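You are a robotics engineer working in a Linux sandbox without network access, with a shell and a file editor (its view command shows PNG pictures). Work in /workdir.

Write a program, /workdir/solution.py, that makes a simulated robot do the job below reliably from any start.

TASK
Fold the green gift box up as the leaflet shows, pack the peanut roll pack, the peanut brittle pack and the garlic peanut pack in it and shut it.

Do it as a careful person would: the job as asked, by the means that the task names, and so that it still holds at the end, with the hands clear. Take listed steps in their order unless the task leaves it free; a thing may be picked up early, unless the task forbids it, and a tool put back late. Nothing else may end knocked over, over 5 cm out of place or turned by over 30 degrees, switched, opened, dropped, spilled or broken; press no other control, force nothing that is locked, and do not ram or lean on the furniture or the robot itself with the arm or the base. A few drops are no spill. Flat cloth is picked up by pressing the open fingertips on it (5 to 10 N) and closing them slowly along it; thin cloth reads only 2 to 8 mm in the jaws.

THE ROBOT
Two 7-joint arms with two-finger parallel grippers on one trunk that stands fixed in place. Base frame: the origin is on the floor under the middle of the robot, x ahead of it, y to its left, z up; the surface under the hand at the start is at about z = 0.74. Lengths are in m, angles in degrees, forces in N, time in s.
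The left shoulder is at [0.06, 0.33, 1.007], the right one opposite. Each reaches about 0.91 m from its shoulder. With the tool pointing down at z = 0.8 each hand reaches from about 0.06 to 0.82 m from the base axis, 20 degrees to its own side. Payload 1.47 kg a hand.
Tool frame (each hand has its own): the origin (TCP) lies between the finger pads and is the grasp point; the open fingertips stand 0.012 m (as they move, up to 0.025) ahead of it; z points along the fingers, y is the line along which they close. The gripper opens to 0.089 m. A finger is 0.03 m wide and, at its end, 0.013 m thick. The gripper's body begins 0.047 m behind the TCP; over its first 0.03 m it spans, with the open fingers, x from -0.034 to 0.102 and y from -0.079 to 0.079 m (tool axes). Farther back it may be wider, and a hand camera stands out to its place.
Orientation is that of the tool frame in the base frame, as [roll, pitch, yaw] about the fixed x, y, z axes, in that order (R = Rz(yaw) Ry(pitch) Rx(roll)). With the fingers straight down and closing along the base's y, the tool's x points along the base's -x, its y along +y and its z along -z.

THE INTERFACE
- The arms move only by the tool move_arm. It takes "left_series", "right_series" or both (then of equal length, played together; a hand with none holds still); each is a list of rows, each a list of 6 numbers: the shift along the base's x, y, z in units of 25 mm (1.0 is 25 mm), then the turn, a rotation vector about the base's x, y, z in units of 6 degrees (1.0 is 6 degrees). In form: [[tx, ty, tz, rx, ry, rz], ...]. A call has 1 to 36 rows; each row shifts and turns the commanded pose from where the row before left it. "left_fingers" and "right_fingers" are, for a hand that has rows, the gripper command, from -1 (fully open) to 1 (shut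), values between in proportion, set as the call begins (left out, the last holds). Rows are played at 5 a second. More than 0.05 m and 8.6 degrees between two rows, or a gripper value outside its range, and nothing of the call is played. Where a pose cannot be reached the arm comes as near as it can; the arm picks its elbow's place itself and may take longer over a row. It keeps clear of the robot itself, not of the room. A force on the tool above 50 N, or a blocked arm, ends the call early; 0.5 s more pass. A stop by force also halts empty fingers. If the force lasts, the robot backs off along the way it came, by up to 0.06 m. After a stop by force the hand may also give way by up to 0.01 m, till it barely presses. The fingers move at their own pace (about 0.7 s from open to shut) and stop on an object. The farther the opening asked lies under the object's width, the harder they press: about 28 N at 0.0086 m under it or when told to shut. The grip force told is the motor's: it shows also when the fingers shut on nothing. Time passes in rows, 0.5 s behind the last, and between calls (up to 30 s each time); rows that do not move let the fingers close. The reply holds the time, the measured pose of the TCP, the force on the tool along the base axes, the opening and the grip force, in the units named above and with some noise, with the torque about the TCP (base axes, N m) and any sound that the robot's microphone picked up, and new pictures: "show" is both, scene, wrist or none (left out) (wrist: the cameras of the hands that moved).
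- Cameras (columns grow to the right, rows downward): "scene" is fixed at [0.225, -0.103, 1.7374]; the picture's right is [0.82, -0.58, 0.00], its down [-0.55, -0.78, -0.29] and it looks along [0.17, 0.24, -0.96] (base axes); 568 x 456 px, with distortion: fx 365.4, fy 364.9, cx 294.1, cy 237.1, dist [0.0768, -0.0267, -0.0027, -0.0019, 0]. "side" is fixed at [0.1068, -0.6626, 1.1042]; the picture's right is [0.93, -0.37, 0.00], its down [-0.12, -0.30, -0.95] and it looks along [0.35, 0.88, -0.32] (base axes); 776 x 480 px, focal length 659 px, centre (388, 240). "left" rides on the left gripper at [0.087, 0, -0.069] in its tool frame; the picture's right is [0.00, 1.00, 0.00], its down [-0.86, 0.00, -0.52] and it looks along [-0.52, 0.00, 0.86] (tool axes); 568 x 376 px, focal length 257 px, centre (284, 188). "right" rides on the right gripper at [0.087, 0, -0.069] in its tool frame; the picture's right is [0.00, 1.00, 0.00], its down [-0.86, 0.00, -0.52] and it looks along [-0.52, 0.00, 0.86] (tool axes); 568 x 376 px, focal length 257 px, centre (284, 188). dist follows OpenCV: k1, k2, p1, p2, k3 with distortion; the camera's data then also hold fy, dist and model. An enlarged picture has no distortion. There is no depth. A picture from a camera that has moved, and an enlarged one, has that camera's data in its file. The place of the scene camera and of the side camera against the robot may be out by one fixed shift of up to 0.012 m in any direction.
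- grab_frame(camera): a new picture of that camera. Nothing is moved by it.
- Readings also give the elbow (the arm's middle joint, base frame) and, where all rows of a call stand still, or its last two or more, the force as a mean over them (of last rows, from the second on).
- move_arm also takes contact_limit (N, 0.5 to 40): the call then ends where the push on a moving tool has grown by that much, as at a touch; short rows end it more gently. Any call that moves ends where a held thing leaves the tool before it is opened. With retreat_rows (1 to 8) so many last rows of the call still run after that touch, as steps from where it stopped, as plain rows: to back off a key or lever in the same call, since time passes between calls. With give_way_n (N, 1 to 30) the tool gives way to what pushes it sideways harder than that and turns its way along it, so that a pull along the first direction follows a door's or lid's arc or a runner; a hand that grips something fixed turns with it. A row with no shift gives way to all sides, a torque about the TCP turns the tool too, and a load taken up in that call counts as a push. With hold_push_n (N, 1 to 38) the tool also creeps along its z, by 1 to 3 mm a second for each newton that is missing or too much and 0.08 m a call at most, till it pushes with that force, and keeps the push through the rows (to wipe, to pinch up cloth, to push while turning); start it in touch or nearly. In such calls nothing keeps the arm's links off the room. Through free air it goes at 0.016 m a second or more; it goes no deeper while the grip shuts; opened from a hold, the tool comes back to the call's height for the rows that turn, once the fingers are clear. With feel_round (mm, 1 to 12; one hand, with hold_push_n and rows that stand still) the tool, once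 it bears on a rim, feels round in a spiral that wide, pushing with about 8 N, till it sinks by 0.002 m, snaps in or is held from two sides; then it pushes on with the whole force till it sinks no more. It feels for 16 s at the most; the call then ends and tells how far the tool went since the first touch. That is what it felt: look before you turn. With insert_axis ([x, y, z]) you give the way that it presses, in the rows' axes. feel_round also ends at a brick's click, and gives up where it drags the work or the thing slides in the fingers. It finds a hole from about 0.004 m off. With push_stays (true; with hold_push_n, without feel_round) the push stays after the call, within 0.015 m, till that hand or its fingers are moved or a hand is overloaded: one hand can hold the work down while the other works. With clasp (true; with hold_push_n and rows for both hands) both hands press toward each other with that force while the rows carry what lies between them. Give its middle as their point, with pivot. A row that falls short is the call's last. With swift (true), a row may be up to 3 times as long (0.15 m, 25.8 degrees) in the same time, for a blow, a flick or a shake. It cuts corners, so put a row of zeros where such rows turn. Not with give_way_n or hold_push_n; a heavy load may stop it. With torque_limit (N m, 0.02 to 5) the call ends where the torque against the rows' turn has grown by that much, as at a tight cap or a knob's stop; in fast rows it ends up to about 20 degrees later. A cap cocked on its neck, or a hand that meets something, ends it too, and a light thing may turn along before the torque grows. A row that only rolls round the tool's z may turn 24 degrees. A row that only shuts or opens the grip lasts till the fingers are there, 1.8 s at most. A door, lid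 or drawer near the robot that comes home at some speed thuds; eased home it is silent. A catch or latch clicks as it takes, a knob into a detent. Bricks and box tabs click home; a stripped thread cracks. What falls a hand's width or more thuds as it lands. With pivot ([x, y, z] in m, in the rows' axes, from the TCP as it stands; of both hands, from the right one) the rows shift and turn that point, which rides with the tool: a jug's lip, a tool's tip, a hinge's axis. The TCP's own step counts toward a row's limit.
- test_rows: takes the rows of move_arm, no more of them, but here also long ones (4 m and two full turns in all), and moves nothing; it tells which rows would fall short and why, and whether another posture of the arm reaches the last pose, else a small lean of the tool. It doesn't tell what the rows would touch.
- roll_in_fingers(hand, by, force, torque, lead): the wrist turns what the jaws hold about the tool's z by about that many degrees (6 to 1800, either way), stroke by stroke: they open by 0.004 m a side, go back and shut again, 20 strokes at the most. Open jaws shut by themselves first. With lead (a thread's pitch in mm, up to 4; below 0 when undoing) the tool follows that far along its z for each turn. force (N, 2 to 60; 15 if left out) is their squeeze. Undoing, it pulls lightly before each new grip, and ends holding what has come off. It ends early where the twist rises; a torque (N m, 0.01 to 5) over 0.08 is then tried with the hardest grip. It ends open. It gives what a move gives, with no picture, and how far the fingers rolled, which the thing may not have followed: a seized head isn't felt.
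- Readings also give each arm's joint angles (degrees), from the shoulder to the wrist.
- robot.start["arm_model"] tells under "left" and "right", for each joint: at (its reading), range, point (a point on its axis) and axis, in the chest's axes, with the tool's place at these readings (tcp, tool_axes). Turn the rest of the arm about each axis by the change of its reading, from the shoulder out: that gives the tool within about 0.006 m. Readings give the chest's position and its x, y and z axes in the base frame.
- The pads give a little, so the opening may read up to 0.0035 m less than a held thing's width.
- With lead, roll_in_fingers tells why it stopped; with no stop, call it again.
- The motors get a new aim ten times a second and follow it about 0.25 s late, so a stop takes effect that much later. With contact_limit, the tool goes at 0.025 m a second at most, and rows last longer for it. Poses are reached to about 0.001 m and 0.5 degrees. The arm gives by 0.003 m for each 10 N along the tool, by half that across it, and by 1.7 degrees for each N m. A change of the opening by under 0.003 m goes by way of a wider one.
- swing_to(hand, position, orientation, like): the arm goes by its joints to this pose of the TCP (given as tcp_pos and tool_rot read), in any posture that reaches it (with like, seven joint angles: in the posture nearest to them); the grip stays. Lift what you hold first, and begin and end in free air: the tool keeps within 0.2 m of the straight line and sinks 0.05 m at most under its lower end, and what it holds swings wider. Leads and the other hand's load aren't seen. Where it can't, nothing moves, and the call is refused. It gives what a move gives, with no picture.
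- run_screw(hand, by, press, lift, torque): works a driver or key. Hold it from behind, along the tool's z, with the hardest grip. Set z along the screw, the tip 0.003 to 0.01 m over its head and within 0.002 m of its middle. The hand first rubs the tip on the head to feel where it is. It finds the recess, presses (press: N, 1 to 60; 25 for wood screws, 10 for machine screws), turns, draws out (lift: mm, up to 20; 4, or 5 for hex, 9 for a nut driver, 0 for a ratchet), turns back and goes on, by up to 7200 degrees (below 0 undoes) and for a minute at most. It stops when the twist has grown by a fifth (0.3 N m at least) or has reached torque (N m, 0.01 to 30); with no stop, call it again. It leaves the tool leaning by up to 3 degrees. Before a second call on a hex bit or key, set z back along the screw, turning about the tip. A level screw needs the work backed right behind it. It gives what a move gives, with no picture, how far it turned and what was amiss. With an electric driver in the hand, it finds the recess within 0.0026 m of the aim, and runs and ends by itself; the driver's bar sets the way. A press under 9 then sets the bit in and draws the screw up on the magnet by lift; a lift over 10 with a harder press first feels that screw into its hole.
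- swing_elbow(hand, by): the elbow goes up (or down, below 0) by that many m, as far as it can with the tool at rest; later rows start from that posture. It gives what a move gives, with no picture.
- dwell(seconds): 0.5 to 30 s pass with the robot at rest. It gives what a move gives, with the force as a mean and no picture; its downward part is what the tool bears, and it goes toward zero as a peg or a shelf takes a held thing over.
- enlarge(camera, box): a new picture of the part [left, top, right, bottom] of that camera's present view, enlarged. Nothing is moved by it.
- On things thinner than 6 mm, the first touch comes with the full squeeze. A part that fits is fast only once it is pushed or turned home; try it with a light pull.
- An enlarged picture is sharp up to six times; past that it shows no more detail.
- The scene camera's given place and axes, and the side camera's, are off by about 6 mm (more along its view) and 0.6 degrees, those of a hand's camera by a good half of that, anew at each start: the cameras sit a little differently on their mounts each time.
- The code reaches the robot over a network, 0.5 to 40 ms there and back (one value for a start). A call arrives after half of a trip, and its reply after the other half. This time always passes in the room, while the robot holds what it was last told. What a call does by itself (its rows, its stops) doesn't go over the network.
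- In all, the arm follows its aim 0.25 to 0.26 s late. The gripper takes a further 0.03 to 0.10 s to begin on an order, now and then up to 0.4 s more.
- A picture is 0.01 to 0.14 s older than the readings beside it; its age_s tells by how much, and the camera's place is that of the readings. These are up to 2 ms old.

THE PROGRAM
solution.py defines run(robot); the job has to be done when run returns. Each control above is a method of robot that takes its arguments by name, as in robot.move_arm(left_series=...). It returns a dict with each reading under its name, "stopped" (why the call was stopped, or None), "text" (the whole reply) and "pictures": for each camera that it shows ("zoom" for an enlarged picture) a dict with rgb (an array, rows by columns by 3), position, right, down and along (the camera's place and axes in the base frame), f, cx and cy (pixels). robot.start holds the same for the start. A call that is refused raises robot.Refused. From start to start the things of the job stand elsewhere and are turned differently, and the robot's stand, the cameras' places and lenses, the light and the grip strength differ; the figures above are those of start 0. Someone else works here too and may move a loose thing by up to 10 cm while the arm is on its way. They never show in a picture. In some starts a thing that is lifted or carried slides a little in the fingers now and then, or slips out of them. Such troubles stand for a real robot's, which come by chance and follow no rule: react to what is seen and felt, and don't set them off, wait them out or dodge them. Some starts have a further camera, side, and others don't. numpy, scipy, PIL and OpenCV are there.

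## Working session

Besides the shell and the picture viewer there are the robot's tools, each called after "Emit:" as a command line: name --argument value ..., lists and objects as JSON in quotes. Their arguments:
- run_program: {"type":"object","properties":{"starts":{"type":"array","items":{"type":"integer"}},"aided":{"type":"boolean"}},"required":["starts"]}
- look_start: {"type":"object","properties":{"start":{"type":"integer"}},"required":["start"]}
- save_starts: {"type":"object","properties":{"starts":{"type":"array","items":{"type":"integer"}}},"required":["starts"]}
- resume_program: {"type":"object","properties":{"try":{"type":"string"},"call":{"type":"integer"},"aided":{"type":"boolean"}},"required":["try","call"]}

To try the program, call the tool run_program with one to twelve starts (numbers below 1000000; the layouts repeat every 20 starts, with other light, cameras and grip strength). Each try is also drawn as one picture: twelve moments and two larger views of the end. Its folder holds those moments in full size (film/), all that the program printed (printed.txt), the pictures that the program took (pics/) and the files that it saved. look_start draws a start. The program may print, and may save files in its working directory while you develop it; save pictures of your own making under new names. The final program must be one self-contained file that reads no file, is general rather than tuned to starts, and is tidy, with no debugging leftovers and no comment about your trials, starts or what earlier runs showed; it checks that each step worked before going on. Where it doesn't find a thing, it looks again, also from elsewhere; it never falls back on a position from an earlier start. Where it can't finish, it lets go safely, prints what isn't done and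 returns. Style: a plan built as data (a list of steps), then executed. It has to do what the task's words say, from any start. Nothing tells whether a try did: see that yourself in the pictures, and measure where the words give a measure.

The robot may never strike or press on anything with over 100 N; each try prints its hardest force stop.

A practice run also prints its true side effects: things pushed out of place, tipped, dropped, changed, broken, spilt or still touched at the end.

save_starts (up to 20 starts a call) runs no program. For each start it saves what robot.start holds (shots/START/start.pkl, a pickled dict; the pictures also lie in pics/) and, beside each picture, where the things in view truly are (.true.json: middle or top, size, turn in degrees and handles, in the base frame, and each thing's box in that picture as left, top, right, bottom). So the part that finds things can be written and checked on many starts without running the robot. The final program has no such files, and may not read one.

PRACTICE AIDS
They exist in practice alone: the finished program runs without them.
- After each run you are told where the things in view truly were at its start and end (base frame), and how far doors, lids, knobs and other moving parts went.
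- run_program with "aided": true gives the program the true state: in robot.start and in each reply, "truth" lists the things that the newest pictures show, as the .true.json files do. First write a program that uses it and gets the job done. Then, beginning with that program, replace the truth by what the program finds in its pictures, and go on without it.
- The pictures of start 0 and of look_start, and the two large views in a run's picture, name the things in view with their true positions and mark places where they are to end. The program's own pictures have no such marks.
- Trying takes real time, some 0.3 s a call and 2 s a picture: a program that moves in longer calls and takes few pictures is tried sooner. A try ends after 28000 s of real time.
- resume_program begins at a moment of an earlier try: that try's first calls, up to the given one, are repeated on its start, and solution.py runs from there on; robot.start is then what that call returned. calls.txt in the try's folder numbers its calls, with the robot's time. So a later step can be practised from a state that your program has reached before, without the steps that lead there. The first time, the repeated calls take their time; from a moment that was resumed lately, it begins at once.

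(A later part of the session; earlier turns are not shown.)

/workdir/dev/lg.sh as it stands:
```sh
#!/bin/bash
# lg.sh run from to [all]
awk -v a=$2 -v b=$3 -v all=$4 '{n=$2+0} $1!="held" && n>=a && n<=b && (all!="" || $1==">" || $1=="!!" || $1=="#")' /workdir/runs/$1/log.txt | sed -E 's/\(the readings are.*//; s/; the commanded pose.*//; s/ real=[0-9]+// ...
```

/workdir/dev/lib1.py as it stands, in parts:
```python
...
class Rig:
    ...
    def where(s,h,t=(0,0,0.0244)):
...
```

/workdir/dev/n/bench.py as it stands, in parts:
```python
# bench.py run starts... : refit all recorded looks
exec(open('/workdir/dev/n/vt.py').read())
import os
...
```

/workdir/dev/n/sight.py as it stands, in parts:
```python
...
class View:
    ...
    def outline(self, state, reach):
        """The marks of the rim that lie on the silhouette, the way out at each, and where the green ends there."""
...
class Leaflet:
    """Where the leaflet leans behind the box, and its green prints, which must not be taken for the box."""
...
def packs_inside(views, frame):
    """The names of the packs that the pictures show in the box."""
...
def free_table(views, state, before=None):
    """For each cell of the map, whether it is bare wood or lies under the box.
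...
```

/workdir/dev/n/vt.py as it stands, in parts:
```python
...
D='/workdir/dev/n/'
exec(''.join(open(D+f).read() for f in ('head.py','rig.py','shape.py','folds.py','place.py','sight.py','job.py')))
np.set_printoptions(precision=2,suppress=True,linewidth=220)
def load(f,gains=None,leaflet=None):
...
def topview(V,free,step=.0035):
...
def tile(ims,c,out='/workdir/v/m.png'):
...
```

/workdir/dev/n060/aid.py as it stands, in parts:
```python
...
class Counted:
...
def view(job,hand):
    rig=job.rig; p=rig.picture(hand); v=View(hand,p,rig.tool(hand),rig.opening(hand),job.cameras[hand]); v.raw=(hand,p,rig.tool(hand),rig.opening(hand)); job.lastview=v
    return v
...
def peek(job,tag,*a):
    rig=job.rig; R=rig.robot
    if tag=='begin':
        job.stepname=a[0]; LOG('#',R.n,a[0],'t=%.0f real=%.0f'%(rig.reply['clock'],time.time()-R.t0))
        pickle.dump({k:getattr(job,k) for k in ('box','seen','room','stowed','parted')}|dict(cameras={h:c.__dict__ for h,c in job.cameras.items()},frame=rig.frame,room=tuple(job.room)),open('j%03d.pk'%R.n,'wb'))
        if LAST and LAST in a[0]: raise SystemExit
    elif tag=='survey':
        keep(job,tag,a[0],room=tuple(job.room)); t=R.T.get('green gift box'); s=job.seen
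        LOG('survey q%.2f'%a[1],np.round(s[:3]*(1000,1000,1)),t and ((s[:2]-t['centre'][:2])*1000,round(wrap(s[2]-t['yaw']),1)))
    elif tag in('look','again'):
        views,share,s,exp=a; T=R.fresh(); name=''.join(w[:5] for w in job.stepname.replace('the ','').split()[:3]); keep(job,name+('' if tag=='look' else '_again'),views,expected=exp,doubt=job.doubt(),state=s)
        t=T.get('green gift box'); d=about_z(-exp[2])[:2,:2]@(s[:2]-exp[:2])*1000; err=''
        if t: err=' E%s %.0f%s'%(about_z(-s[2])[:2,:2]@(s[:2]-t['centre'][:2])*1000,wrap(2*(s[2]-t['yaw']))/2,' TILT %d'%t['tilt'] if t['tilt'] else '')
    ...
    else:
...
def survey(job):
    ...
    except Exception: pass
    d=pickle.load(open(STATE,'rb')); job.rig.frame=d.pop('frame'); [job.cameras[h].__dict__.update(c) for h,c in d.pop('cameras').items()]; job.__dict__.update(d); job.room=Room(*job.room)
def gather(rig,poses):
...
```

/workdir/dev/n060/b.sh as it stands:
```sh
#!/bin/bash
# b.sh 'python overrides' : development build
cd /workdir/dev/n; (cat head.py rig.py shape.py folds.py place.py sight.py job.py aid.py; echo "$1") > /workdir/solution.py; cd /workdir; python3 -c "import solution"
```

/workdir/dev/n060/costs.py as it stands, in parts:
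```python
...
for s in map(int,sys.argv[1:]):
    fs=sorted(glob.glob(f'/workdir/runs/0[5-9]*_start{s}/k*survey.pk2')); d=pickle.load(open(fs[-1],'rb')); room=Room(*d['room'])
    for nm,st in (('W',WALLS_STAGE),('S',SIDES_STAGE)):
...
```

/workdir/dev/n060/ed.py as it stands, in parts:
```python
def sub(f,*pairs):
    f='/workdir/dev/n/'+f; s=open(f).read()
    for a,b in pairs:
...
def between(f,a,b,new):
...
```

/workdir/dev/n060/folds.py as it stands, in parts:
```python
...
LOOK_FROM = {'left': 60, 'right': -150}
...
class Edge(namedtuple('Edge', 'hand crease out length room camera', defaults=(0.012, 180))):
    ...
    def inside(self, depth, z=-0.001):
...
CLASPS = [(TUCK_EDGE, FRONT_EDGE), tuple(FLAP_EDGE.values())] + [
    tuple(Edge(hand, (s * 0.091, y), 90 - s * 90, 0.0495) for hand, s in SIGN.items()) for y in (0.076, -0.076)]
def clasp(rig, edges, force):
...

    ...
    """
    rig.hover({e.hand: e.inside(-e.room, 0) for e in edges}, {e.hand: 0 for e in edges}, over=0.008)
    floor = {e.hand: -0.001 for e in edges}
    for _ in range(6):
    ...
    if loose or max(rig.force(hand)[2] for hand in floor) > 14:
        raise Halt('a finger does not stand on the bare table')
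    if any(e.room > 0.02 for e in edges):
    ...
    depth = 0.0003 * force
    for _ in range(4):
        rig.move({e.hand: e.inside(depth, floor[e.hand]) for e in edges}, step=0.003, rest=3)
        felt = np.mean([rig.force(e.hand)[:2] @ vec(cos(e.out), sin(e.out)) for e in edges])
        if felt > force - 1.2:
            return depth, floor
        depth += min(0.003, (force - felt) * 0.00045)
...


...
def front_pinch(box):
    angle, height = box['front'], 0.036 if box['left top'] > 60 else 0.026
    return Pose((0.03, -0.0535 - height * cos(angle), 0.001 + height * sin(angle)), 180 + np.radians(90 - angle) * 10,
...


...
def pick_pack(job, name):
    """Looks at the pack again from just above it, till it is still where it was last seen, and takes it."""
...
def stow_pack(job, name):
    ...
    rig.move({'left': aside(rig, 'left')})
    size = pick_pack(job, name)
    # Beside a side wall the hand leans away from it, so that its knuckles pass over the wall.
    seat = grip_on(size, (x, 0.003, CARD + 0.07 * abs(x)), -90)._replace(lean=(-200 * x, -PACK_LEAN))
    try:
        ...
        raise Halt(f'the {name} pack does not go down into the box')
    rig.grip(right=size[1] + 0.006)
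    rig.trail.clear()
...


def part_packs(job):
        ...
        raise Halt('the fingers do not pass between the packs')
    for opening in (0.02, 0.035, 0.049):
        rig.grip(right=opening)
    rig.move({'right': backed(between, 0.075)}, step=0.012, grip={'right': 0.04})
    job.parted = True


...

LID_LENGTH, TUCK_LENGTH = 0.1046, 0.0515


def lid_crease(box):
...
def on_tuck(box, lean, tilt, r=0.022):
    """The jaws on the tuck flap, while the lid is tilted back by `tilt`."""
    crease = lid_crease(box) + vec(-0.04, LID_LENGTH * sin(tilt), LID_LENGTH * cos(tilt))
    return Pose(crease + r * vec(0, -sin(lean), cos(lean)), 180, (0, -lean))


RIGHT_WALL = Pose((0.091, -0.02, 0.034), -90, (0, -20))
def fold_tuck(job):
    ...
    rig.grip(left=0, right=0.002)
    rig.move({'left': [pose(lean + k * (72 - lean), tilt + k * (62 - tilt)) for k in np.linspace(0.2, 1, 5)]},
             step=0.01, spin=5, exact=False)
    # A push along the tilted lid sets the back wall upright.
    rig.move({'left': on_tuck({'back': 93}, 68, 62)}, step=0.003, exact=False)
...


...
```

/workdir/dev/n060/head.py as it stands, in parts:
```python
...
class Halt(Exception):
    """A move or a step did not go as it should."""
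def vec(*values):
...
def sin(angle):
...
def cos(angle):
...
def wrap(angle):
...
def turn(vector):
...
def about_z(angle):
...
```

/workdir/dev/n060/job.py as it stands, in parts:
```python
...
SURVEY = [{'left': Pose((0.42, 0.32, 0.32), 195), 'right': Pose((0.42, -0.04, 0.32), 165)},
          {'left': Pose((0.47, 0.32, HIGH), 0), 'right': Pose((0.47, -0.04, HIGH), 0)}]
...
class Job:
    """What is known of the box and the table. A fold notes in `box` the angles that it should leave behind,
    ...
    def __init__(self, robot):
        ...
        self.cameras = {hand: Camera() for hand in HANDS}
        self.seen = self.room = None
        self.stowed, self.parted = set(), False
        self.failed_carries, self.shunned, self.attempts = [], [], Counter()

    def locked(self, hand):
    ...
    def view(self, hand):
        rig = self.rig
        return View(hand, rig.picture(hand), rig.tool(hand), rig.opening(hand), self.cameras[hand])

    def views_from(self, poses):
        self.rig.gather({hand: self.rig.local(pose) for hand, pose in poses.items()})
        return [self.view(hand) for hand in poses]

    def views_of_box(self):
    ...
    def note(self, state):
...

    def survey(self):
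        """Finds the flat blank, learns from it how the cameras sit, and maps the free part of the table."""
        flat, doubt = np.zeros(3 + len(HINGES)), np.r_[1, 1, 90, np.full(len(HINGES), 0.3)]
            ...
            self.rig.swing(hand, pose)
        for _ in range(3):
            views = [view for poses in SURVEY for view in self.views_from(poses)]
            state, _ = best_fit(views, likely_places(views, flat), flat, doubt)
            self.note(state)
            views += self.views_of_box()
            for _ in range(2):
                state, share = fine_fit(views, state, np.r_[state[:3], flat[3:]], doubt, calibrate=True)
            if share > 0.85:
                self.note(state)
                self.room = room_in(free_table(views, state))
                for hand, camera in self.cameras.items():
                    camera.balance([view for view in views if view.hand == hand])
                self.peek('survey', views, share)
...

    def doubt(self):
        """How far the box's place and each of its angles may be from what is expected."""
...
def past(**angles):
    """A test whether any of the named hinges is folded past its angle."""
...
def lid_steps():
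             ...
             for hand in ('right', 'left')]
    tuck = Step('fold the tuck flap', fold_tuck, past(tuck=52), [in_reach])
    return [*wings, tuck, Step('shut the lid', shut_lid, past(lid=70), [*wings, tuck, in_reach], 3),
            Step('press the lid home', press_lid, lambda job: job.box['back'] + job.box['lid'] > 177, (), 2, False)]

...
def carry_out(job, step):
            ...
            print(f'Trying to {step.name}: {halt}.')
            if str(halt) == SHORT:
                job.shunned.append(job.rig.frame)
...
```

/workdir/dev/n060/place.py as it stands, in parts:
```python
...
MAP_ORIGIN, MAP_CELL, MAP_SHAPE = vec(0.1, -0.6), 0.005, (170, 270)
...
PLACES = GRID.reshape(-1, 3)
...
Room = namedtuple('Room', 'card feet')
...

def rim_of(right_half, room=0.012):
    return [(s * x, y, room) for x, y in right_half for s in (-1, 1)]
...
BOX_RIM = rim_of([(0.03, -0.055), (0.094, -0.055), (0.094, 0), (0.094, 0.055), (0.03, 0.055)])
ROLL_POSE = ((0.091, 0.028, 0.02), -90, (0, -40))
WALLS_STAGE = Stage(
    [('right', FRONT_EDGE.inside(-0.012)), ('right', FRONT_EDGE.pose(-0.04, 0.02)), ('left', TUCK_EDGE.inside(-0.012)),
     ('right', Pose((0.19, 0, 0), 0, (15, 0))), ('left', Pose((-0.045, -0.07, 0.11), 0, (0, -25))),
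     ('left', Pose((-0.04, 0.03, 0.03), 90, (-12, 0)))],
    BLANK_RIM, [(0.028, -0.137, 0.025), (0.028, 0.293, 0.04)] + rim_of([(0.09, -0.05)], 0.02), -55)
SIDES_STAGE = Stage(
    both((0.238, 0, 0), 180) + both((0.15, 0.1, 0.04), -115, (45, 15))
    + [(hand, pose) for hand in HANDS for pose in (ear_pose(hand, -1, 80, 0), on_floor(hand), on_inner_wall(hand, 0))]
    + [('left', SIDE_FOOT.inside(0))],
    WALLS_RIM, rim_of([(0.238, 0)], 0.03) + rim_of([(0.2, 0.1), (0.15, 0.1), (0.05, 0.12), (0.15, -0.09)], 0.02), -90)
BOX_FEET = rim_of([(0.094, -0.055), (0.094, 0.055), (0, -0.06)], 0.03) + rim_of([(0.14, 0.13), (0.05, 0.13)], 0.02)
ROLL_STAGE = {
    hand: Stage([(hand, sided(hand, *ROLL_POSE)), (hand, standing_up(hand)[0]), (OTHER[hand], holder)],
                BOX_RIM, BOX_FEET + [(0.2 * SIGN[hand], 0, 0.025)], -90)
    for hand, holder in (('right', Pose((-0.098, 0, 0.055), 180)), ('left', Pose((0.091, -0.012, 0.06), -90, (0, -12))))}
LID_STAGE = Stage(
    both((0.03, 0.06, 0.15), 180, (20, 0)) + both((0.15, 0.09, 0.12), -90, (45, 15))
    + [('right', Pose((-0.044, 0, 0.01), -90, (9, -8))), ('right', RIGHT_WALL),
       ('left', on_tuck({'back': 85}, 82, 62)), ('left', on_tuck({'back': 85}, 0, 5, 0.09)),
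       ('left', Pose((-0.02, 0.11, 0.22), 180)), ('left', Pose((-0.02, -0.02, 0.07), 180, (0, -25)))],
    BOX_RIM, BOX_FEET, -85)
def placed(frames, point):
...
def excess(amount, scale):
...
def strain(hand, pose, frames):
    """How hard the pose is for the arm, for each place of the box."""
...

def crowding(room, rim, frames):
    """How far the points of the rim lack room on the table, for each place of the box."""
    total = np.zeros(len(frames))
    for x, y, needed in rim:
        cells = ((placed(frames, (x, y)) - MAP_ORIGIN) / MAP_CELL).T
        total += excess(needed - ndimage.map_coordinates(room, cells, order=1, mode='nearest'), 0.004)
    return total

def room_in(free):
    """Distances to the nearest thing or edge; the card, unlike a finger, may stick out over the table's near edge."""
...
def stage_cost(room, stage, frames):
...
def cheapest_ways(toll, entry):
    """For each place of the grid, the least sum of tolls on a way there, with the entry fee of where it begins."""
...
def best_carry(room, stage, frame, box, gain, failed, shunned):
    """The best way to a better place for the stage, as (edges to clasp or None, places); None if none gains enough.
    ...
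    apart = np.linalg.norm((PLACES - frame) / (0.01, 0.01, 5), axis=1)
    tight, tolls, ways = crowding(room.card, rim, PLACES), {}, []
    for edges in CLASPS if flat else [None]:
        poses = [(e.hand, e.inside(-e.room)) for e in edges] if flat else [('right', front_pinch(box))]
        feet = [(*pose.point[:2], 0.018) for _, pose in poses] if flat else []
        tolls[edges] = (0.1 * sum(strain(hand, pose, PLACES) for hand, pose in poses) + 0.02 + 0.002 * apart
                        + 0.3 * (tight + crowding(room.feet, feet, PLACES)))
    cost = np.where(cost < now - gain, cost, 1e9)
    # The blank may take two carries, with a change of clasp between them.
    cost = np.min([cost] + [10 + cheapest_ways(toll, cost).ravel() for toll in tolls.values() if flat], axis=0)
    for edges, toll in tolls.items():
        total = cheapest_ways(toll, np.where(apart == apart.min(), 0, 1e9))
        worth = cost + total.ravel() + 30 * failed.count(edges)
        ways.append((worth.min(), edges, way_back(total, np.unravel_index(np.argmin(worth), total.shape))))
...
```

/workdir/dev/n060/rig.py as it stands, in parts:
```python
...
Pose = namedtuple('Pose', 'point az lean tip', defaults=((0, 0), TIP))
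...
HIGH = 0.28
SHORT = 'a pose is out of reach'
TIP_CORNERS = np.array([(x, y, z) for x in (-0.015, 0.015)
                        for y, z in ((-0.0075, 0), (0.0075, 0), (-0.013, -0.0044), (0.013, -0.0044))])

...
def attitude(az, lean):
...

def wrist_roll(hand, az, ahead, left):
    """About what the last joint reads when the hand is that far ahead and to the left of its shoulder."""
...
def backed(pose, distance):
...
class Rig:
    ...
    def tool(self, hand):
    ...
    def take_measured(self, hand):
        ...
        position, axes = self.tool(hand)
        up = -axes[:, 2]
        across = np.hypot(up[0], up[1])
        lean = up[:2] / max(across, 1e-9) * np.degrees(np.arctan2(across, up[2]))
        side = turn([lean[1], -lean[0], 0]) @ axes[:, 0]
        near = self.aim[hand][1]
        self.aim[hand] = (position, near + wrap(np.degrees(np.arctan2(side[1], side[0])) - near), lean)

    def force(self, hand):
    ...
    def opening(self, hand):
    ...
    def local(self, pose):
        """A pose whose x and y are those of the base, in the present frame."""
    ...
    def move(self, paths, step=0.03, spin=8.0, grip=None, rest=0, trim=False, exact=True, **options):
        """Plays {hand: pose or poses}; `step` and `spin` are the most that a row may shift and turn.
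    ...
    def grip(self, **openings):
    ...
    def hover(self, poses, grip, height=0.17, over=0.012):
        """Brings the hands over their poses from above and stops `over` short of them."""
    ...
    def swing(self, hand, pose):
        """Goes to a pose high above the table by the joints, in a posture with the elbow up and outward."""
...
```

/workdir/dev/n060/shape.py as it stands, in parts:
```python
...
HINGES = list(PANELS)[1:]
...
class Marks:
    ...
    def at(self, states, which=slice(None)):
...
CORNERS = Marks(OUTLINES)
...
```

```bash
cd /workdir/dev/n; cat > /tmp/e1.py <<'EOF'
import sys; sys.path.insert(0,'/workdir/dev/n'); from ed import *
sub('job.py',
("        self.seen = self.room = None\n        self.stowed, self.parted = set(), False\n",
 "        self.seen = self.leaflet = self.free = self.room = None\n        self.handled, self.stowed, self.parted = set(), set(), False\n"),
("rig.opening(hand), self.cameras[hand])\n","rig.opening(hand), self.cameras[hand], self.leaflet)\n"),
("""        self.rig.gather({hand: self.rig.local(pose) for hand, pose in poses.items()})
        return [self.view(hand) for hand in poses]
""","""        for _ in range(3):
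            try:
                self.rig.gather({hand: self.rig.local(pose) for hand, pose in poses.items()})
                return [self.view(hand) for hand in poses]
            except Halt as halt:
                print(f'Lifting the hands to look: {halt}.')
        raise Halt('the hands do not get to where they can see the table')
"""),
("""                self.room = room_in(free_table(views, state))
                for hand, camera in self.cameras.items():
""","""                self.leaflet = Leaflet(views, state)
                self.map_table(views)
                for hand, camera in self.cameras.items():
"""),
("""    def survey(self):
""","""    def map_table(self, views):
        self.free = free_table(views, self.seen, self.free)
        self.room = room_in(self.free)

    def survey(self):
"""),
("""        self.note(state)
        if self.locked('left') and self.box['lid'] < 20:
            self.stowed = packs_inside(views, self.rig.frame)
""","""        self.note(state)
        self.map_table(views)
        if self.handled and self.box['lid'] < 20:
            self.stowed = self.handled & packs_inside(views, self.rig.frame)
"""))
sub('aid.py',
("job.cameras[hand]); v.raw","job.cameras[hand],job.leaflet); v.raw"),
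("for k in ('box','seen','room','stowed','parted')}","for k in ('box','seen','room','stowed','parted','handled','free')}|dict(leaflet=job.leaflet.__dict__)"),
("job.__dict__.update(d); job.room=Room(*job.room)","job.__dict__.update(d); job.room=Room(*job.room); L=Leaflet.__new__(Leaflet); L.__dict__.update(job.leaflet); job.leaflet=L"),
("expected=exp,doubt=job.doubt(),state=s)","expected=exp,doubt=job.doubt(),state=s,free=job.free)"))
sub('folds.py',
("    size = pick_pack(job, name)\n","    size = pick_pack(job, name)\n    job.handled.add(name)\n"),
("rig.grip(right=size[1] + 0.006)","rig.grip(right=size[1] + 0.004)"),
("for opening in (0.02, 0.035, 0.049):","for opening in (0.02, 0.03, 0.039):"),
("step=0.012, grip={'right': 0.04})\n    job.parted","step=0.012, grip={'right': 0.032})\n    job.parted"))
EOF
python3 /tmp/e1.py; cat ed.py; grep -n "seated" -A1 /workdir/runs/060_start{21,23,28,33}/log.txt | cut -c1-200 | head -30; grep -h "'g', \[" /workdir/runs/060_start{21,23,28,33,34,37,39}/log.txt | grep -v "LW\|RW" | sed 's/.*\[(/[(/' | uniq | head -20
```

```text
def sub(f,*pairs):
    f='/workdir/dev/n/'+f; s=open(f).read()
    for a,b in pairs:
        assert s.count(a)==1,(f,a,s.count(a))
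        s=s.replace(a,b)
    open(f,'w').write(s)
def between(f,a,b,new):
    f='/workdir/dev/n/'+f; s=open(f).read(); assert s.count(a)==1,(a,s.count(a)); i=s.index(a); j=s.index(b,i+1) if b else len(s)
    open(f,'w').write(s[:i]+new+s[j:])
/workdir/runs/060_start21/log.txt:91:   . 426 seated [0 0 1] [0 0 0] [-292   17  281] [-44   2  12] 88.8 39.5
/workdir/runs/060_start21/log.txt-92- > 435 look q0.94 [491. 110. -80.] moved [ 1.1 -0.5] 0 F90 B85 T7 |  E[-0.5  0.4] -0  [('r', [-44, -1, 12], 90, 0)]
--
/workdir/runs/060_start21/log.txt:100:   . 455 seated [ 1 -1 -1] [0 0 0] [-289   20  278] [43  3 12] 88.8 39.7
/workdir/runs/060_start21/log.txt-101- > 464 look q0.94 [491. 110. -80.] moved [-0.2 -0. ] 0 F90 B85 T8 |  E[-0.7  0.4] -0  [('r', [-44, -1, 12], 90, 0), ('b', [43, 0, 12], 89, 0)]
--
/workdir/runs/060_start21/log.txt:111:   . 495 seated [0 0 0] [0 1 2] [-291   21  279] [1 3 9] 88.8 39.6
/workdir/runs/060_start21/log.txt-112- > 503 look q0.94 [491. 110. -80.] moved [-0.  -0.1] -0 F90 B85 T8 |  E[-0.7  0.4] -0  [('r', [-57, -1, 12], 90, 0), ('b', [61, 0, 12], 90, 0), ('p', [1, 3, 12], 
--
/workdir/runs/060_start23/log.txt:81:   . 395 seated [1 0 0] [0 0 0] [-292   -2  280] [-43   3  10] 88.6 39.5
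/workdir/runs/060_start23/log.txt-82- > 404 look q0.87 [503.  18. -85.] moved [ 0.1 -0. ] -0 F91 B85 L-6 T16 |  E[1.1 1. ] 0 L=-1 T=6 LW=-1 RW=0 [('r', [-42, 0, 12], 91, 0)]
--
/workdir/runs/060_start23/log.txt:90:   . 423 seated [0 0 0] [0 0 1] [-290   -4  281] [44  3 12] 88.6 39.5
/workdir/runs/060_start23/log.txt-91- > 432 look q0.88 [503.  18. -85.] moved [-0.1  0. ] 0 F92 B85 L-6 T16 |  E[1. 1.] 0 L=-1 T=6 LW=-1 RW=0 [('r', [-42, 0, 12], 91, 0), ('b', [43, 1, 12], 89, 0)]
--
/workdir/runs/060_start23/log.txt:101:   . 464 seated [0 1 0] [1 0 1] [-292   -4  278] [0 2 9] 88.6 39.5
/workdir/runs/060_start23/log.txt-102- > 473 look q0.86 [503.  18. -85.] moved [-0.1  0. ] -0 F92 B85 L-6 T16 |  E[1.1 1. ] 0 L=-1 T=6 LW=-1 RW=0 [('r', [-58, 0, 12], 90, 0), ('b', [61, 2, 12], 90, 0)
--
/workdir/runs/060_start28/log.txt:83:   . 396 seated [0 0 1] [0 0 1] [-291   -6  280] [-46   5  12] 88.8 39.2
/workdir/runs/060_start28/log.txt-84- > 404 look q0.89 [484.  50. -85.] moved [ 0.2 -0.1] -0 F92 B86 |  E[ 0.9 -1.6] -0  [('r', [-46, 7, 12], 90, 0)]
--
/workdir/runs/060_start28/log.txt:92:   . 422 seated [-1  1 -1] [-1  1  1] [-289   -6  277] [43  3 10] 88.8 39.0
/workdir/runs/060_start28/log.txt-93- > 430 look q0.88 [485.  50. -85.] moved [-0.1  0.3] 0 F92 B85 |  E[ 0.8 -1.3] -0  [('r', [-45, 7, 12], 90, 0), ('b', [42, 1, 12], 89, 0)]
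--
/workdir/runs/060_start28/log.txt:103:   . 461 seated [ 0  1 -1] [1 0 1] [-292   -5  279] [-2  3  9] 88.8 39.6
/workdir/runs/060_start28/log.txt-104- > 469 look q0.88 [485.  50. -85.] moved [0.1 0.1] 0 F93 B85 |  E[ 0.9 -1.4] -0  [('r', [-60, 6, 12], 90, 0), ('b', [60, 1, 12], 90, 0), ('p', [-2, 2, 12], 90, 0)
--
/workdir/runs/060_start33/log.txt:79:   . 414 seated [0 1 0] [-1  0  0] [-292   -6  279] [-45   4  13] 89.0 38.9
/workdir/runs/060_start33/log.txt-80- > 422 look q0.89 [520.  20. -85.] moved [-0.4  0.3] -0 F90 B85 L-5 T17 |  E[0. 0.] -0 L=-1 T=6 LW=-1 RW=0 [('r', [-45, 4, 12], 90, 0)]
--
```

```bash
cd /workdir; dev/lg.sh 060_start32 585 640 all | cut -c1-230; grep -h "would meet\|other arm" runs/060_start*/log.txt | cut -c1-220 | head -20
```

```text
  587 wing [-1 0 0] [1 0 8] [-59 30 117] [30 61 150] 0.0 4.0
 > 598 look q0.89 [456 69 -85] moved [1.5 -2.6] 1 F91 B84 LW91 RW92 | E[-0.7 -0.1] 0 
# 598 fold tuck flap t=1120
 !! 603 left hand out of reach, approached as far as arm can: row 12 (row 12: arm would meet other arm; short by 0.004 m and 2.0 degrees)
 !! 604 left hand out of reach, approached as far as arm can: row 1 (row 1: arm would meet other arm; short by 0.003 m and 1.0 degrees)
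  604 tuck turned [1 0 3] [0 0 0] [-40 120 141] [91 -19 35] 2.2 6.9
 = 606 B=83 L=-41 RW=92 T=103 LW=90 RT=86 RI=95 F=89 (array([0.8, 1.1]), 0)
 > 615 look q0.89 [455 69 -85] moved [-0.4 -0.8] 0 F91 B86 L-16 T48 LW91 RW93 | E[-0.1 -0.9] -1 
# 615 fold tuck flap t=1144
 !! 620 left hand out of reach, approached as far as arm can: row 7 (row 7: arm would meet other arm; short by 0.006 m and 3.0 degrees)
 !! 621 left hand out of reach, approached as far as arm can: row 2 (row 2: arm would meet other arm; short by 0.003 m and 1.0 degrees)
  621 tuck turned [1 2 2] [-1 0 2] [-40 117 143] [91 -21 34] 1.8 6.8
 = 623 B=84 L=-38 RW=92 T=101 LW=90 RT=86 RI=94 F=89 (array([0.1, 0.9]), 1)
 > 632 look q0.88 [454 69 -84] moved [0.2 -0.7] 0 F91 B88 L-19 T51 LW91 RW90 | E[0.1 -1.6] -0 L=-15 
# 632 fold tuck flap t=1167
 !! 637 left hand out of reach, approached as far as arm can: row 7 (row 7: arm would meet other arm; short by 0.01 m and 4.0 degrees)
 !! 638 left hand out of reach, approached as far as arm can: row 2 (row 2: arm would meet other arm; short by 0.003 m and 1.0 degrees)
  638 tuck turned [-1 1 4] [1 0 -1] [-40 113 146] [90 -20 34] 2.4 6.8
 = 640 B=85 L=-38 RW=92 T=99 LW=90 RT=86 RI=95 F=89 (array([-1.2, 0.7]), 0)
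   !! 546 left hand out of reach, approached as far as the arm can: row 13 (row 13: the arm would meet the other arm; short by 0.005 m and 3.0 degrees)
   !! 70 left hand out of reach, approached as far as the arm can: row 4 (row 4: the arm would meet the other arm; short by 0.014 m and 1.0 degrees) | right hand out of reach, approached as far as the arm can:
   !! 603 left hand out of reach, approached as far as the arm can: row 12 (row 12: the arm would meet the other arm; short by 0.004 m and 2.0 degrees)
   !! 604 left hand out of reach, approached as far as the arm can: row 1 (row 1: the arm would meet the other arm; short by 0.003 m and 1.0 degrees)
   !! 620 left hand out of reach, approached as far as the arm can: row 7 (row 7: the arm would meet the other arm; short by 0.006 m and 3.0 degrees)
   !! 621 left hand out of reach, approached as far as the arm can: row 2 (row 2: the arm would meet the other arm; short by 0.003 m and 1.0 degrees)
   !! 637 left hand out of reach, approached as far as the arm can: row 7 (row 7: the arm would meet the other arm; short by 0.01 m and 4.0 degrees)
   !! 638 left hand out of reach, approached as far as the arm can: row 2 (row 2: the arm would meet the other arm; short by 0.003 m and 1.0 degrees)
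   !! 654 left hand out of reach, approached as far as the arm can: row 7 (row 7: the arm would meet the other arm; short by 0.008 m and 4.0 degrees)
   !! 655 left hand out of reach, approached as far as the arm can: row 1 (row 1: the arm would meet the other arm; short by 0.003 m and 1.0 degrees)
```

```bash
cd /workdir/dev/n; cat > /tmp/e2.py <<'EOF'
import sys; sys.path.insert(0,'/workdir/dev/n'); from ed import *
sub('rig.py',
("""def wrist_roll(""","""def az_and_lean(axes):
    up = -axes[:, 2]
    across = np.hypot(up[0], up[1])
    lean = up[:2] / max(across, 1e-9) * np.degrees(np.arctan2(across, up[2]))
    side = turn([lean[1], -lean[0], 0]) @ axes[:, 0]
    return np.degrees(np.arctan2(side[1], side[0])), lean


def wrist_roll("""),
("""        up = -axes[:, 2]
        across = np.hypot(up[0], up[1])
        lean = up[:2] / max(across, 1e-9) * np.degrees(np.arctan2(across, up[2]))
        side = turn([lean[1], -lean[0], 0]) @ axes[:, 0]
        near = self.aim[hand][1]
        self.aim[hand] = (position, near + wrap(np.degrees(np.arctan2(side[1], side[0])) - near), lean)
""","""        az, lean = az_and_lean(axes)
        near = self.aim[hand][1]
        self.aim[hand] = (position, near + wrap(az - near), lean)
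"""),
("SHORT = 'a pose is out of reach'\n","SHORT = 'a pose is out of reach'\nIN_THE_WAY = 'a finger does not get down to the bare table'\n"))
sub('folds.py',
("""    rig.hover({e.hand: e.inside(-e.room, 0) for e in edges}, {e.hand: 0 for e in edges}, over=0.008)
""","""    rig.hover({e.hand: e.inside(-e.room, 0) for e in edges}, {e.hand: 0 for e in edges}, over=0.03)
    if rig.move({e.hand: e.inside(-e.room, 0.004) for e in edges}, step=0.005, trim=True, contact_limit=6):
        raise Halt(IN_THE_WAY)
"""),
("raise Halt('a finger does not stand on the bare table')","raise Halt(IN_THE_WAY)"),
("""    for _ in range(4):
        rig.move({e.hand: e.inside(depth, floor[e.hand]) for e in edges}, step=0.003, rest=3)
        felt = np.mean([rig.force(e.hand)[:2] @ vec(cos(e.out), sin(e.out)) for e in edges])
        if felt > force - 1.2:
""","""    for enough in (0.9, 0.9, 0.9, 0.8, 0.65):
        rig.move({e.hand: e.inside(depth, floor[e.hand]) for e in edges}, step=0.003, rest=3)
        felt = np.mean([rig.force(e.hand)[:2] @ vec(cos(e.out), sin(e.out)) for e in edges])
        if felt > enough * force:
"""),
("""    crease = lid_crease(box) + vec(-0.04, LID_LENGTH * sin(tilt), LID_LENGTH * cos(tilt))
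    return Pose(crease + r * vec(0, -sin(lean), cos(lean)), 180, (0, -lean))
""","""    crease = lid_crease(box) + vec(TX, LID_LENGTH * sin(tilt), LID_LENGTH * cos(tilt))
    axes = turn([lean, 0, 0]) @ attitude(180, (TL, 0))
    return Pose(crease + r * vec(0, -sin(lean), cos(lean)), *az_and_lean(axes))
"""),
("LID_LENGTH, TUCK_LENGTH = 0.1046, 0.0515\n","LID_LENGTH, TUCK_LENGTH = 0.1046, 0.0515\nTX, TL = -0.04, -12\n"))
sub('job.py',("if str(halt) == SHORT:","if str(halt) in (SHORT, IN_THE_WAY):"))
EOF
python3 /tmp/e2.py; cat > /tmp/probe.py <<'EOF'
def run(robot):
    global TX,TL
    job=Job(Counted(robot)); rig=job.rig
    for hand, pose in SURVEY[0].items(): rig.swing(hand, pose)
    box={'back':85}; pose=partial(on_tuck,box)
    for frame in ((.455,.069,-85),(.44,.13,-80),(.45,.02,-90),(.52,.02,-85)):
      for TX,TL in ((-.04,0),(-.04,-12),(-.045,-18)):
        rig.frame=frame
        job.rig.gather({hand: rig.local(Pose((*np.array(frame[:2]) + 0.15 * vec(cos(az), sin(az)), 0.31), az, 5 * vec(cos(az), sin(az)))) for hand, az in LOOK_FROM.items()})
        try:
            rig.hover({'left': pose(5, 5, 0.075), 'right': backed(RIGHT_WALL, 0.05)}, {'left': 0.06, 'right': 0.035}, height=0.26, over=0.005)
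            rig.move({'left': pose(5, 5), 'right': RIGHT_WALL}, step=0.03)
            rig.move({'left': [pose(5 + k * (84 - 5), 5 + k * (62 - 5)) for k in np.linspace(0.2, 1, 5)]}, step=0.01, spin=5, exact=False)
            up=-rig.tool('left')[1][:,2]; up=about_z(-frame[2])@up
            print(frame,TX,TL,'lean %.0f'%np.degrees(np.arctan2(-up[1],up[2])),re.findall(r'\(row.*?;',rig.reply['text'])[:1],np.round(rig.reply['left_joint angles']),np.round(rig.reply['right_joint angles']))
            rig.move({'left':[pose(46,22),pose(46,22,.085)]},exact=False)
        except Halt as h: print(frame,TX,TL,h)
EOF
./b.sh "$(cat /tmp/probe.py)"
```

```text
(no output)
```

Emit:
run_program --starts '[32]' --aided true

```text
start 32: the program ran to its end; ended at 248 s after 94 calls; force stops 0; side effects: none; picture: runs/061_start32/film.png
truly, at the start (base frame, m): green gift box middle [0.438, 0.211, 0.741], turned 27.0 degrees; peanut roll pack middle [0.51, -0.123, 0.754], turned 129.0 degrees; green gift box inside top [0.436, 0.215, 0.742], turned 27.0 degrees; peanut brittle pack middle [0.445, -0.172, 0.754], turned 126.0 degrees; garlic peanut pack middle [0.38, -0.222, 0.754], turned 123.0 degrees; green gift box front wall middle [0.476, 0.139, 0.741], turned to 0.0 degrees (shut 90.0, open 0.0); snack tray middle [0.445, -0.172, 0.746], turned 127.0 degrees; green gift box back wall middle [0.4, 0.284, 0.741], turned to -0.0 degrees (shut 90.0, open 0.0); green gift box left outer wall middle [0.33, 0.155, 0.741], turned to -0.0 degrees (shut 90.0, open 0.0); green gift box left front ear middle [0.374, 0.087, 0.741], turned to -0.0 degrees (shut 90.0, open 0.0); green gift box left back ear middle [0.3, 0.23, 0.741], turned to -0.0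 degrees (shut 90.0, open 0.0); green gift box left wall top middle [0.303, 0.14, 0.741], turned to 0.0 degrees (shut 90.0, open 0.0); green gift box right outer wall middle [0.547, 0.267, 0.741], turned to -0.0 degrees (shut 90.0, open 0.0); green gift box right front ear middle [0.577, 0.192, 0.741], turned to -0.0 degrees (shut 90.0, open 0.0); green gift box left inner wall middle [0.276, 0.126, 0.741], turned to 0.0 degrees (shut 90.0, open 0.0); green gift box right back ear middle [0.503, 0.335, 0.741], turned to -0.0 degrees (shut 90.0, open 0.0)
truly, at the end (base frame, m): green gift box middle [0.438, 0.211, 0.741], turned 27.0 degrees; peanut roll pack middle [0.51, -0.123, 0.754], turned 129.0 degrees; green gift box inside top [0.436, 0.215, 0.742], turned 27.0 degrees; peanut brittle pack middle [0.445, -0.172, 0.754], turned 126.0 degrees; garlic peanut pack middle [0.38, -0.222, 0.754], turned 123.0 degrees; snack tray middle [0.445, -0.172, 0.746], turned 127.0 degrees; green gift box left front ear middle [0.374, 0.087, 0.741], turned to -0.0 degrees (shut 90.0, open 0.0); green gift box front wall middle [0.476, 0.139, 0.741], turned to 0.0 degrees (shut 90.0, open 0.0); large pastry sheet middle [0.694, -0.17, 0.756]; blue pastry board middle [0.73, -0.17, 0.748], turned -90.0 degrees; green gift box right front ear middle [0.577, 0.192, 0.741], turned to -0.0 degrees (shut 90.0, open 0.0); green gift box left outer wall middle [0.33, 0.155, 0.741], turned to -0.0 degrees (shut 90.0, open 0.0); green gift box left wall top middle [0.303, 0.14, 0.741], turned to 0.0 degrees (shut 90.0, open 0.0); green gift box right outer wall middle [0.547, 0.267, 0.741], turned to -0.0 degrees (shut 90.0, open 0.0); green gift box left inner wall middle [0.276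, 0.126, 0.741], turned to 0.0 degrees (shut 90.0, open 0.0); green gift box right wall top middle [0.574, 0.282, 0.741], turned to -0.0 degrees (shut 90.0, open 0.0)
truly, parts that move: green gift box front wall turns from 90 (shut) to 0 (open) degrees: 0 at the start, 0 to 0 on the way, 0 at the end; green gift box back wall turns from 90 (shut) to 0 (open) degrees: -0 at the start, -0 to -0 on the way, -0 at the end; green gift box left outer wall turns from 90 (shut) to 0 (open) degrees: -0 at the start, -0 to -0 on the way, -0 at the end; green gift box left front ear turns from 90 (shut) to 0 (open) degrees: -0 at the start, -0 to -0 on the way, -0 at the end; green gift box left back ear turns from 90 (shut) to 0 (open) degrees: -0 at the start, -0 to -0 on the way, -0 at the end; green gift box left wall top turns from 90 (shut) to 0 (open) degrees: 0 at the start, 0 to 0 on the way, 0 at the end; green gift box right outer wall turns from 90 (shut) to 0 (open) degrees: -0 at the start, -0 to -0 on the way, -0 at the end; green gift box right front ear turns from 90 (shut) to 0 (open) degrees: -0 at the start, -0 to -0 on the way, -0 at the end
(0.455, 0.069, -85) -0.04 0 lean 84 [] [-70. -90. 119. 142.  40. -33. 157.] [-19.  27.  60. 133. -71.  35. -89.]
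(0.455, 0.069, -85) -0.04 -12 lean 84 [] [-103.  -64.  139.  140.   36.  -72.  130.] [-16.  25.  57. 133. -69.  33. -90.]
(0.455, 0.069, -85) -0.045 -18 lean 84 [] [-95. -78. 126. 143.  26. -74. 152.] [-13.  23.  54. 134. -67.  31. -91.]
(0.44, 0.13, -80) -0.04 0 lean 54 ['(row 14: the arm would meet the other arm;'] [ -61.  102.   98.  154. -145.  108.  175.] [ -24.   79.   89.  125. -102.   83.  -87.]
(0.44, 0.13, -80) -0.04 -12 lean 70 ['(row 17: joint 5, 7 at its end (1 is at the shoulder);'] [ -80.  100.   76.  159. -175.   79.  176.] [ -25.   78.   89.  125. -102.   82.  -88.]
(0.44, 0.13, -80) -0.045 -18 lean 70 ['(row 17: joint 5, 7 at its end (1 is at the shoulder);'] [ -87.   98.   75.  158. -175.   65.  175.] [ -25.   78.   88.  125. -101.   82.  -88.]
(0.45, 0.02, -90) -0.04 0 lean 56 ['(row 14: the arm would meet the other arm;'] [ -41.   99.   97.  141. -147.  105.  176.] [ -44.   81.   92.  140. -102.   86.  -83.]
(0.45, 0.02, -90) -0.04 -12 lean 84 [] [-88. -75. 128. 138.  33. -61. 143.] [ -44.   81.   92.  140. -102.   86.  -83.]
(0.45, 0.02, -90) -0.045 -18 lean 84 [] [ 64.  58. -31. 136.  23. -81. 119.] [ -44.   79.   92.  140. -101.   86.  -82.]
(0.52, 0.02, -85) -0.04 0 lean 84 [] [ 99.  89. -62. 122.  53. -27. 137.] [ -43.   84.   90.  129. -105.   83.  -98.]
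(0.52, 0.02, -85) -0.04 -12 lean 84 [] [ 75.  67. -43. 124.  36. -61. 125.] [ -43.   84.   91.  129. -105.   84.  -98.]
(0.52, 0.02, -85) -0.045 -18 lean 84 [] [ 75.  71. -48. 127.  25. -66. 136.] [ -43.   84.   90.  129. -105.   83.  -98.]
```

```bash
cd /workdir/dev/n; cat > /tmp/e3.py <<'EOF'
import sys; sys.path.insert(0,'/workdir/dev/n'); from ed import *
sub('folds.py',
("TX, TL = -0.04, -12\n",""),
("vec(TX, LID_LENGTH","vec(-0.04, LID_LENGTH"),
("attitude(180, (TL, 0))","attitude(180, (-12, 0))"),
('''    """The jaws on the tuck flap, while the lid is tilted back by `tilt`."""''','''    """The jaws on the tuck flap, while the lid is tilted back by `tilt`; the wrist leans away from the other arm."""'''),
("""    rig.move({'left': [pose(lean + k * (72 - lean), tilt + k * (62 - tilt)) for k in np.linspace(0.2, 1, 5)]},
             step=0.01, spin=5, exact=False)
""","""    turning_over = [pose(lean + k * (72 - lean), tilt + min(1, 1.5 * k) * (62 - tilt)) for k in np.linspace(0.2, 1, 5)]
    rig.move({'left': turning_over}, step=0.01, spin=5, exact=False)
"""))
sub('job.py',("fold_tuck, past(tuck=52), [in_reach])","fold_tuck,\n                lambda job: job.box['tuck'] > 63 - 4 * job.attempts['fold the tuck flap'], [in_reach])"))
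between('place.py',"def rim_of(","ROLL_POSE =",'''def mirrored(right_half, room):
    return [(s * x, y, room) for x, y in right_half for s in (-1, 1)]


def rim_of(right_half):
    """Points all round an outline."""
    points = []
    for start, end in zip(right_half, right_half[1:]):
        points += list(np.linspace(start, end, int(np.ceil(np.linalg.norm(np.subtract(end, start)) / 0.04)), False))
    return mirrored(points + right_half[-1:], 0.012)


SIDE_OUTLINE = [(0.14, -0.06), (0.211, -0.049), (0.211, 0.049), (0.14, 0.06)]
BLANK_RIM = rim_of([(0.02, -0.11), (0.1, -0.11), (0.14, -0.093), *SIDE_OUTLINE, (0.135, 0.192), (0.075, 0.26),
                    (0.02, 0.2665)])
WALLS_RIM = rim_of([(0.02, -0.06), *SIDE_OUTLINE, (0.135, 0.1), (0.02, 0.11)])
BOX_RIM = rim_of([(0.02, -0.055), (0.094, -0.055), (0.094, 0.055), (0.02, 0.055)])
''')
s=open('place.py').read()
s=s.replace("+ rim_of([(0.09, -0.05)], 0.02)","+ mirrored([(0.09, -0.05)], 0.02)").replace("WALLS_RIM, rim_of([(0.238, 0)], 0.03) + rim_of([(0.2","WALLS_RIM, mirrored([(0.238, 0)], 0.035) + mirrored([(0.2").replace("BOX_FEET = rim_of(","BOX_FEET = mirrored(").replace("+ rim_of([(0.14, 0.13)","+ mirrored([(0.14, 0.13)")
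open('place.py','w').write(s)
sub('place.py',
('''def crowding(room, rim, frames):
    """How far the points of the rim lack room on the table, for each place of the box."""
''','''def crowding(room, rim, frames):
    """How far the points of the rim lack room on the table, for each place of the box; more room is welcome."""
'''),
("""        total += excess(needed - ndimage.map_coordinates(room, cells, order=1, mode='nearest'), 0.004)
""","""        lack = needed - ndimage.map_coordinates(room, cells, order=1, mode='nearest')
        total += excess(lack, 0.004) + excess(lack + 0.016, 0.016)
"""),
("""    tight, tolls, ways = crowding(room.card, rim, PLACES), {}, []
    for edges in CLASPS if flat else [None]:
        poses = [(e.hand, e.inside(-e.room)) for e in edges] if flat else [('right', front_pinch(box))]
        feet = [(*pose.point[:2], 0.018) for _, pose in poses] if flat else []
        tolls[edges] = (0.1 * sum(strain(hand, pose, PLACES) for hand, pose in poses) + 0.02 + 0.002 * apart
                        + 0.3 * (tight + crowding(room.feet, feet, PLACES)))
    cost = np.where(cost < now - gain, cost, 1e9)
    # The blank may take two carries, with a change of clasp between them.
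    cost = np.min([cost] + [10 + cheapest_ways(toll, cost).ravel() for toll in tolls.values() if flat], axis=0)
    for edges, toll in tolls.items():
        total = cheapest_ways(toll, np.where(apart == apart.min(), 0, 1e9))
""","""    tight, tolls, landings, ways = crowding(room.card, rim, PLACES), {}, {}, []
    for edges in CLASPS if flat else [None]:
        poses = [(e.hand, e.inside(-e.room)) for e in edges] if flat else [('right', front_pinch(box))]
        sliding_feet, landing_feet = ([(*e.inside(-out).point[:2], 0.02) for e in edges or ()] for out in (0.015, 0.027))
        tolls[edges] = (0.1 * sum(strain(hand, pose, PLACES) for hand, pose in poses) + 0.02 + 0.002 * apart
                        + 0.3 * (tight + crowding(room.feet, sliding_feet, PLACES)))
        landings[edges] = 2 * crowding(room.feet, landing_feet, PLACES)
    cost = np.where(cost < now - gain, cost, 1e9)
    # The blank may take two carries, with a change of clasp between them.
    cost = np.min([cost] + [10 + landings[edges] + cheapest_ways(tolls[edges], cost).ravel()
                            for edges in tolls if flat], axis=0)
    for edges, toll in tolls.items():
        total = cheapest_ways(toll, np.where(apart == apart.min(), landings[edges], 1e9))
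"""))
EOF
python3 /tmp/e3.py; grep -n "rim_of\|mirrored" place.py; cat > plantest.py <<'EOF'
exec(open('/workdir/dev/n/vt.py').read())
import os
ims=[]; 
for s in map(int,sys.argv[1:]):
    fs=sorted(glob.glob(f'/workdir/runs/0[5-9]*_start{s}/k*survey.pk2'))
    if not fs: continue
    d=load(fs[-1],np.ones(3)); st=d['seen']; room=room_in(free_table(d['views'],st)); im=topview(d['views'],room.feet>0); frame=(st[0],st[1],wrap(st[2]+60)-60)
    def px(P): return np.c_[(.65-P[:,1])/.0035,(.9-P[:,0])/.0035]
    box=dict.fromkeys(HINGES,0.); out=f'{s} {np.round(frame,2)}'; T=0
    for name,stage,upd,c in (('W',WALLS_STAGE,{},(0,0,255)),('S',SIDES_STAGE,dict(front=76,back=76),(255,0,255)),('R',ROLL_STAGE['right'],{'right outer':45},0),('L',ROLL_STAGE['left'],{},0),('P',LID_STAGE,{'left top':88},(255,255,255))):
        box.update(upd)
        for k in range(3):
            t=time.time(); r=best_carry(room,stage,frame,box,3,[],[]); T=max(T,time.time()-t)
            if r is None: break
            e,way=r; W=np.array(way); rim=BLANK_RIM if box['back']<30 else BOX_RIM if box['right outer']>30 else WALLS_RIM
            def least(m,pts,W): return min(ndimage.map_coordinates(m,((placed(W,p)-MAP_ORIGIN)/MAP_CELL).T,order=1).min() for p in pts)
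            clear=least(room.card,rim,W[1:]) if len(W)>1 else 1
            land=least(room.feet,[x.inside(-.027).point for x in e],np.array([frame])) if e else 1
            frame=way[-1]; out+=' |%s%s %.0f,%.0f,%.0f'%(name,'' if e is None else CLASPS.index(e),frame[0]*100,frame[1]*100,frame[2])+(' gap%.0f'%(clear*1000))*int(clear<.015)+(' land%.0f'%(land*1000))*int(land<.025)
            if e is not None:
                out+=' st%.0f'%max(strain(x.hand,x.inside(0),W).max() for x in e)
                for x in e: cv2.polylines(im,[np.round(px(placed(W,x.inside(0).point))).astype('i4')],False,(0,255,255),1)
        out+=' c%.0f'%stage_cost(room,stage,np.array([frame]))[0]
        if c:
            S=np.r_[frame,[box[h] if name!='P' else 90 for h in HINGES]]
            for poly in np.split(px(CORNERS.at(S)),CORNERS.breaks): cv2.polylines(im,[np.round(poly).astype('i4')],True,c,1)
    print(out,'T%.1f'%T); cv2.putText(im,str(s),(5,20),0,.7,(255,255,255),2); ims.append(im)
tile(ims,4)
EOF
ls -d /workdir/runs/0[5-9]*/k*survey.pk2 | sed 's/.*start//; s/\/.*//' | sort -n | uniq | tr '\n' ' '; time python3 plantest.py 20 21 22 23 4 25 6 7 28 9 10 11 32 33 34 15 16 37 38 39
```

```text
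18:def mirrored(right_half, room):
22:def rim_of(right_half):
27:    return mirrored(points + right_half[-1:], 0.012)
31:BLANK_RIM = rim_of([(0.02, -0.11), (0.1, -0.11), (0.14, -0.093), *SIDE_OUTLINE, (0.135, 0.192), (0.075, 0.26),
33:WALLS_RIM = rim_of([(0.02, -0.06), *SIDE_OUTLINE, (0.135, 0.1), (0.02, 0.11)])
34:BOX_RIM = rim_of([(0.02, -0.055), (0.094, -0.055), (0.094, 0.055), (0.02, 0.055)])
40:    BLANK_RIM, [(0.028, -0.137, 0.025), (0.028, 0.293, 0.04)] + mirrored([(0.09, -0.05)], 0.02), -55)
45:    WALLS_RIM, mirrored([(0.238, 0)], 0.035) + mirrored([(0.2, 0.1), (0.15, 0.1), (0.05, 0.12), (0.15, -0.09)], 0.02), -90)
46:BOX_FEET = mirrored([(0.094, -0.055), (0.094, 0.055), (0, -0.06)], 0.03) + mirrored([(0.14, 0.13), (0.05, 0.13)], 0.02)
0 1 2 3 4 6 7 8 9 10 11 13 15 16 17 20 21 22 23 25 28 32 33 34 37 38 39 20 [ 0.47  0.22 19.42] |W0 45,17,-40 st0 c4 |S 49,26,-90 c2 c3 |L 55,15,-75 c3 |P 50,14,-85 c4 T0.9
21 [   0.33    0.21 -108.95] |W2 35,19,-75 st19 |W0 42,12,-35 land24 st9 c4 |S 48,23,-95 c2 |R 50,21,-85 c0 |L 52,10,-75 c5 |P 49,11,-80 c2 T0.9
22 [  0.41   0.3  -94.39] |W2 42,23,-60 st3 |W0 45,20,-40 st2 c10 |S 47,27,-95 c2 |R 54,27,-85 c0 |L 54,16,-75 c5 |P 50,15,-80 c4 T0.9
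23 [  0.4    0.19 -75.69] |W2 41,6,-45 gap12 st20 c3 |S 51,11,-95 c2 c1 |L 49,3,-85 c2 c1 T0.9
4 [   0.46    0.09 -110.13] |W2 45,8,-55 st0 c0 |S 52,10,-95 c2 c0 |L 58,3,-85 c0 |P 48,5,-85 c0 T0.9
25 [  0.47   0.12 -73.43] |W2 45,8,-55 st0 c0 |S 51,14,-95 c2 c0 |L 57,7,-80 c0 |P 48,5,-85 c0 T0.9
6 [  0.43   0.17 -48.75] |W0 45,11,-45 st0 c1 |S 49,21,-95 c2 c2 |L 53,6,-80 c1 |P 50,7,-85 c0 T0.9
7 [  0.41   0.18 -22.64] |W0 42,13,-35 gap13 st0 c5 |S 48,24,-95 c2 |R 50,21,-85 c0 |L 52,10,-75 c4 |P 49,11,-80 c2 T0.9
28 [  0.56   0.14 -26.24] |W0 47,11,-50 st0 c0 |S 53,8,-90 c2 c0 |L 58,3,-85 c0 |P 48,5,-85 c0 T0.9
9 [  0.54   0.12 -51.58] |W0 47,11,-50 st5 c0 |S 53,8,-90 c2 c0 |L 58,3,-85 c0 |P 48,5,-85 c0 T0.9
10 [  0.4    0.12 -26.87] |W0 43,7,-35 gap14 st0 c2 |S 51,14,-95 c2 c0 |L 51,3,-85 c1 c1 T0.9
11 [  0.38   0.04 -56.38] |W0 43,5,-55 st0 c0 |S 52,7,-95 c2 c0 |L 54,2,-85 c0 |P 48,5,-85 c0 T0.9
32 [ 0.44  0.21 27.59] |W0 42,12,-30 gap-5 st32 c8 |S 48,23,-95 c2 |R 47,20,-80 c0 |L 51,11,-75 c6 |P 49,12,-80 c2 T0.9
33 [   0.38   -0.   -121.41] |W2 44,-0,-30 gap14 st1 c4 |S 52,8,-95 c2 |R 51,8,-90 c0 |L 51,-2,-90 c0 c3 T0.9
34 [  0.39   0.3  -46.1 ] |W0 46,17,-40 gap15 st6 c4 |S 48,28,-90 c2 |R 53,23,-90 c0 |L 54,12,-75 c2 |P 52,13,-85 c3 T1.0
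15 [  0.42   0.13 -35.16] |W0 46,9,-45 st0 c0 |S 53,7,-90 c2 c0 |L 54,2,-85 c0 |P 48,5,-85 c0 T0.9
16 [  0.37   0.07 -78.61] |W2 39,3,-65 st0 c1 |S 52,7,-95 c2 c0 |L 55,3,-85 c0 |P 48,5,-85 c0 T0.9
37 [  0.36   0.29 -78.27] |W2 39,28,-60 st18 |W0 44,22,-40 gap9 st9 c29 |S 46,33,-90 c5 |R 54,27,-85 c0 |L 54,19,-75 c8 |P 50,19,-85 c10 T0.9
38 [   0.44    0.18 -113.51] |W2 47,14,-50 st3 c0 |S 48,23,-95 c2 |R 51,20,-90 c0 |L 57,7,-80 c0 |P 50,8,-85 c0 T0.9
39 [  0.45   0.22 -34.72] |W0 46,21,-45 gap11 st0 c11 |S 47,32,-90 c3 |R 53,26,-85 c0 |L 57,17,-70 c2 |P 49,16,-85 c6 T1.0
real	0m52.835s
user	0m52.826s
sys	0m0.096s
```

```bash
cd /workdir/dev/n; python3 plantest.py 32 37 39 23 22 21 34 7 >/dev/null
```

```text
(no output)
```

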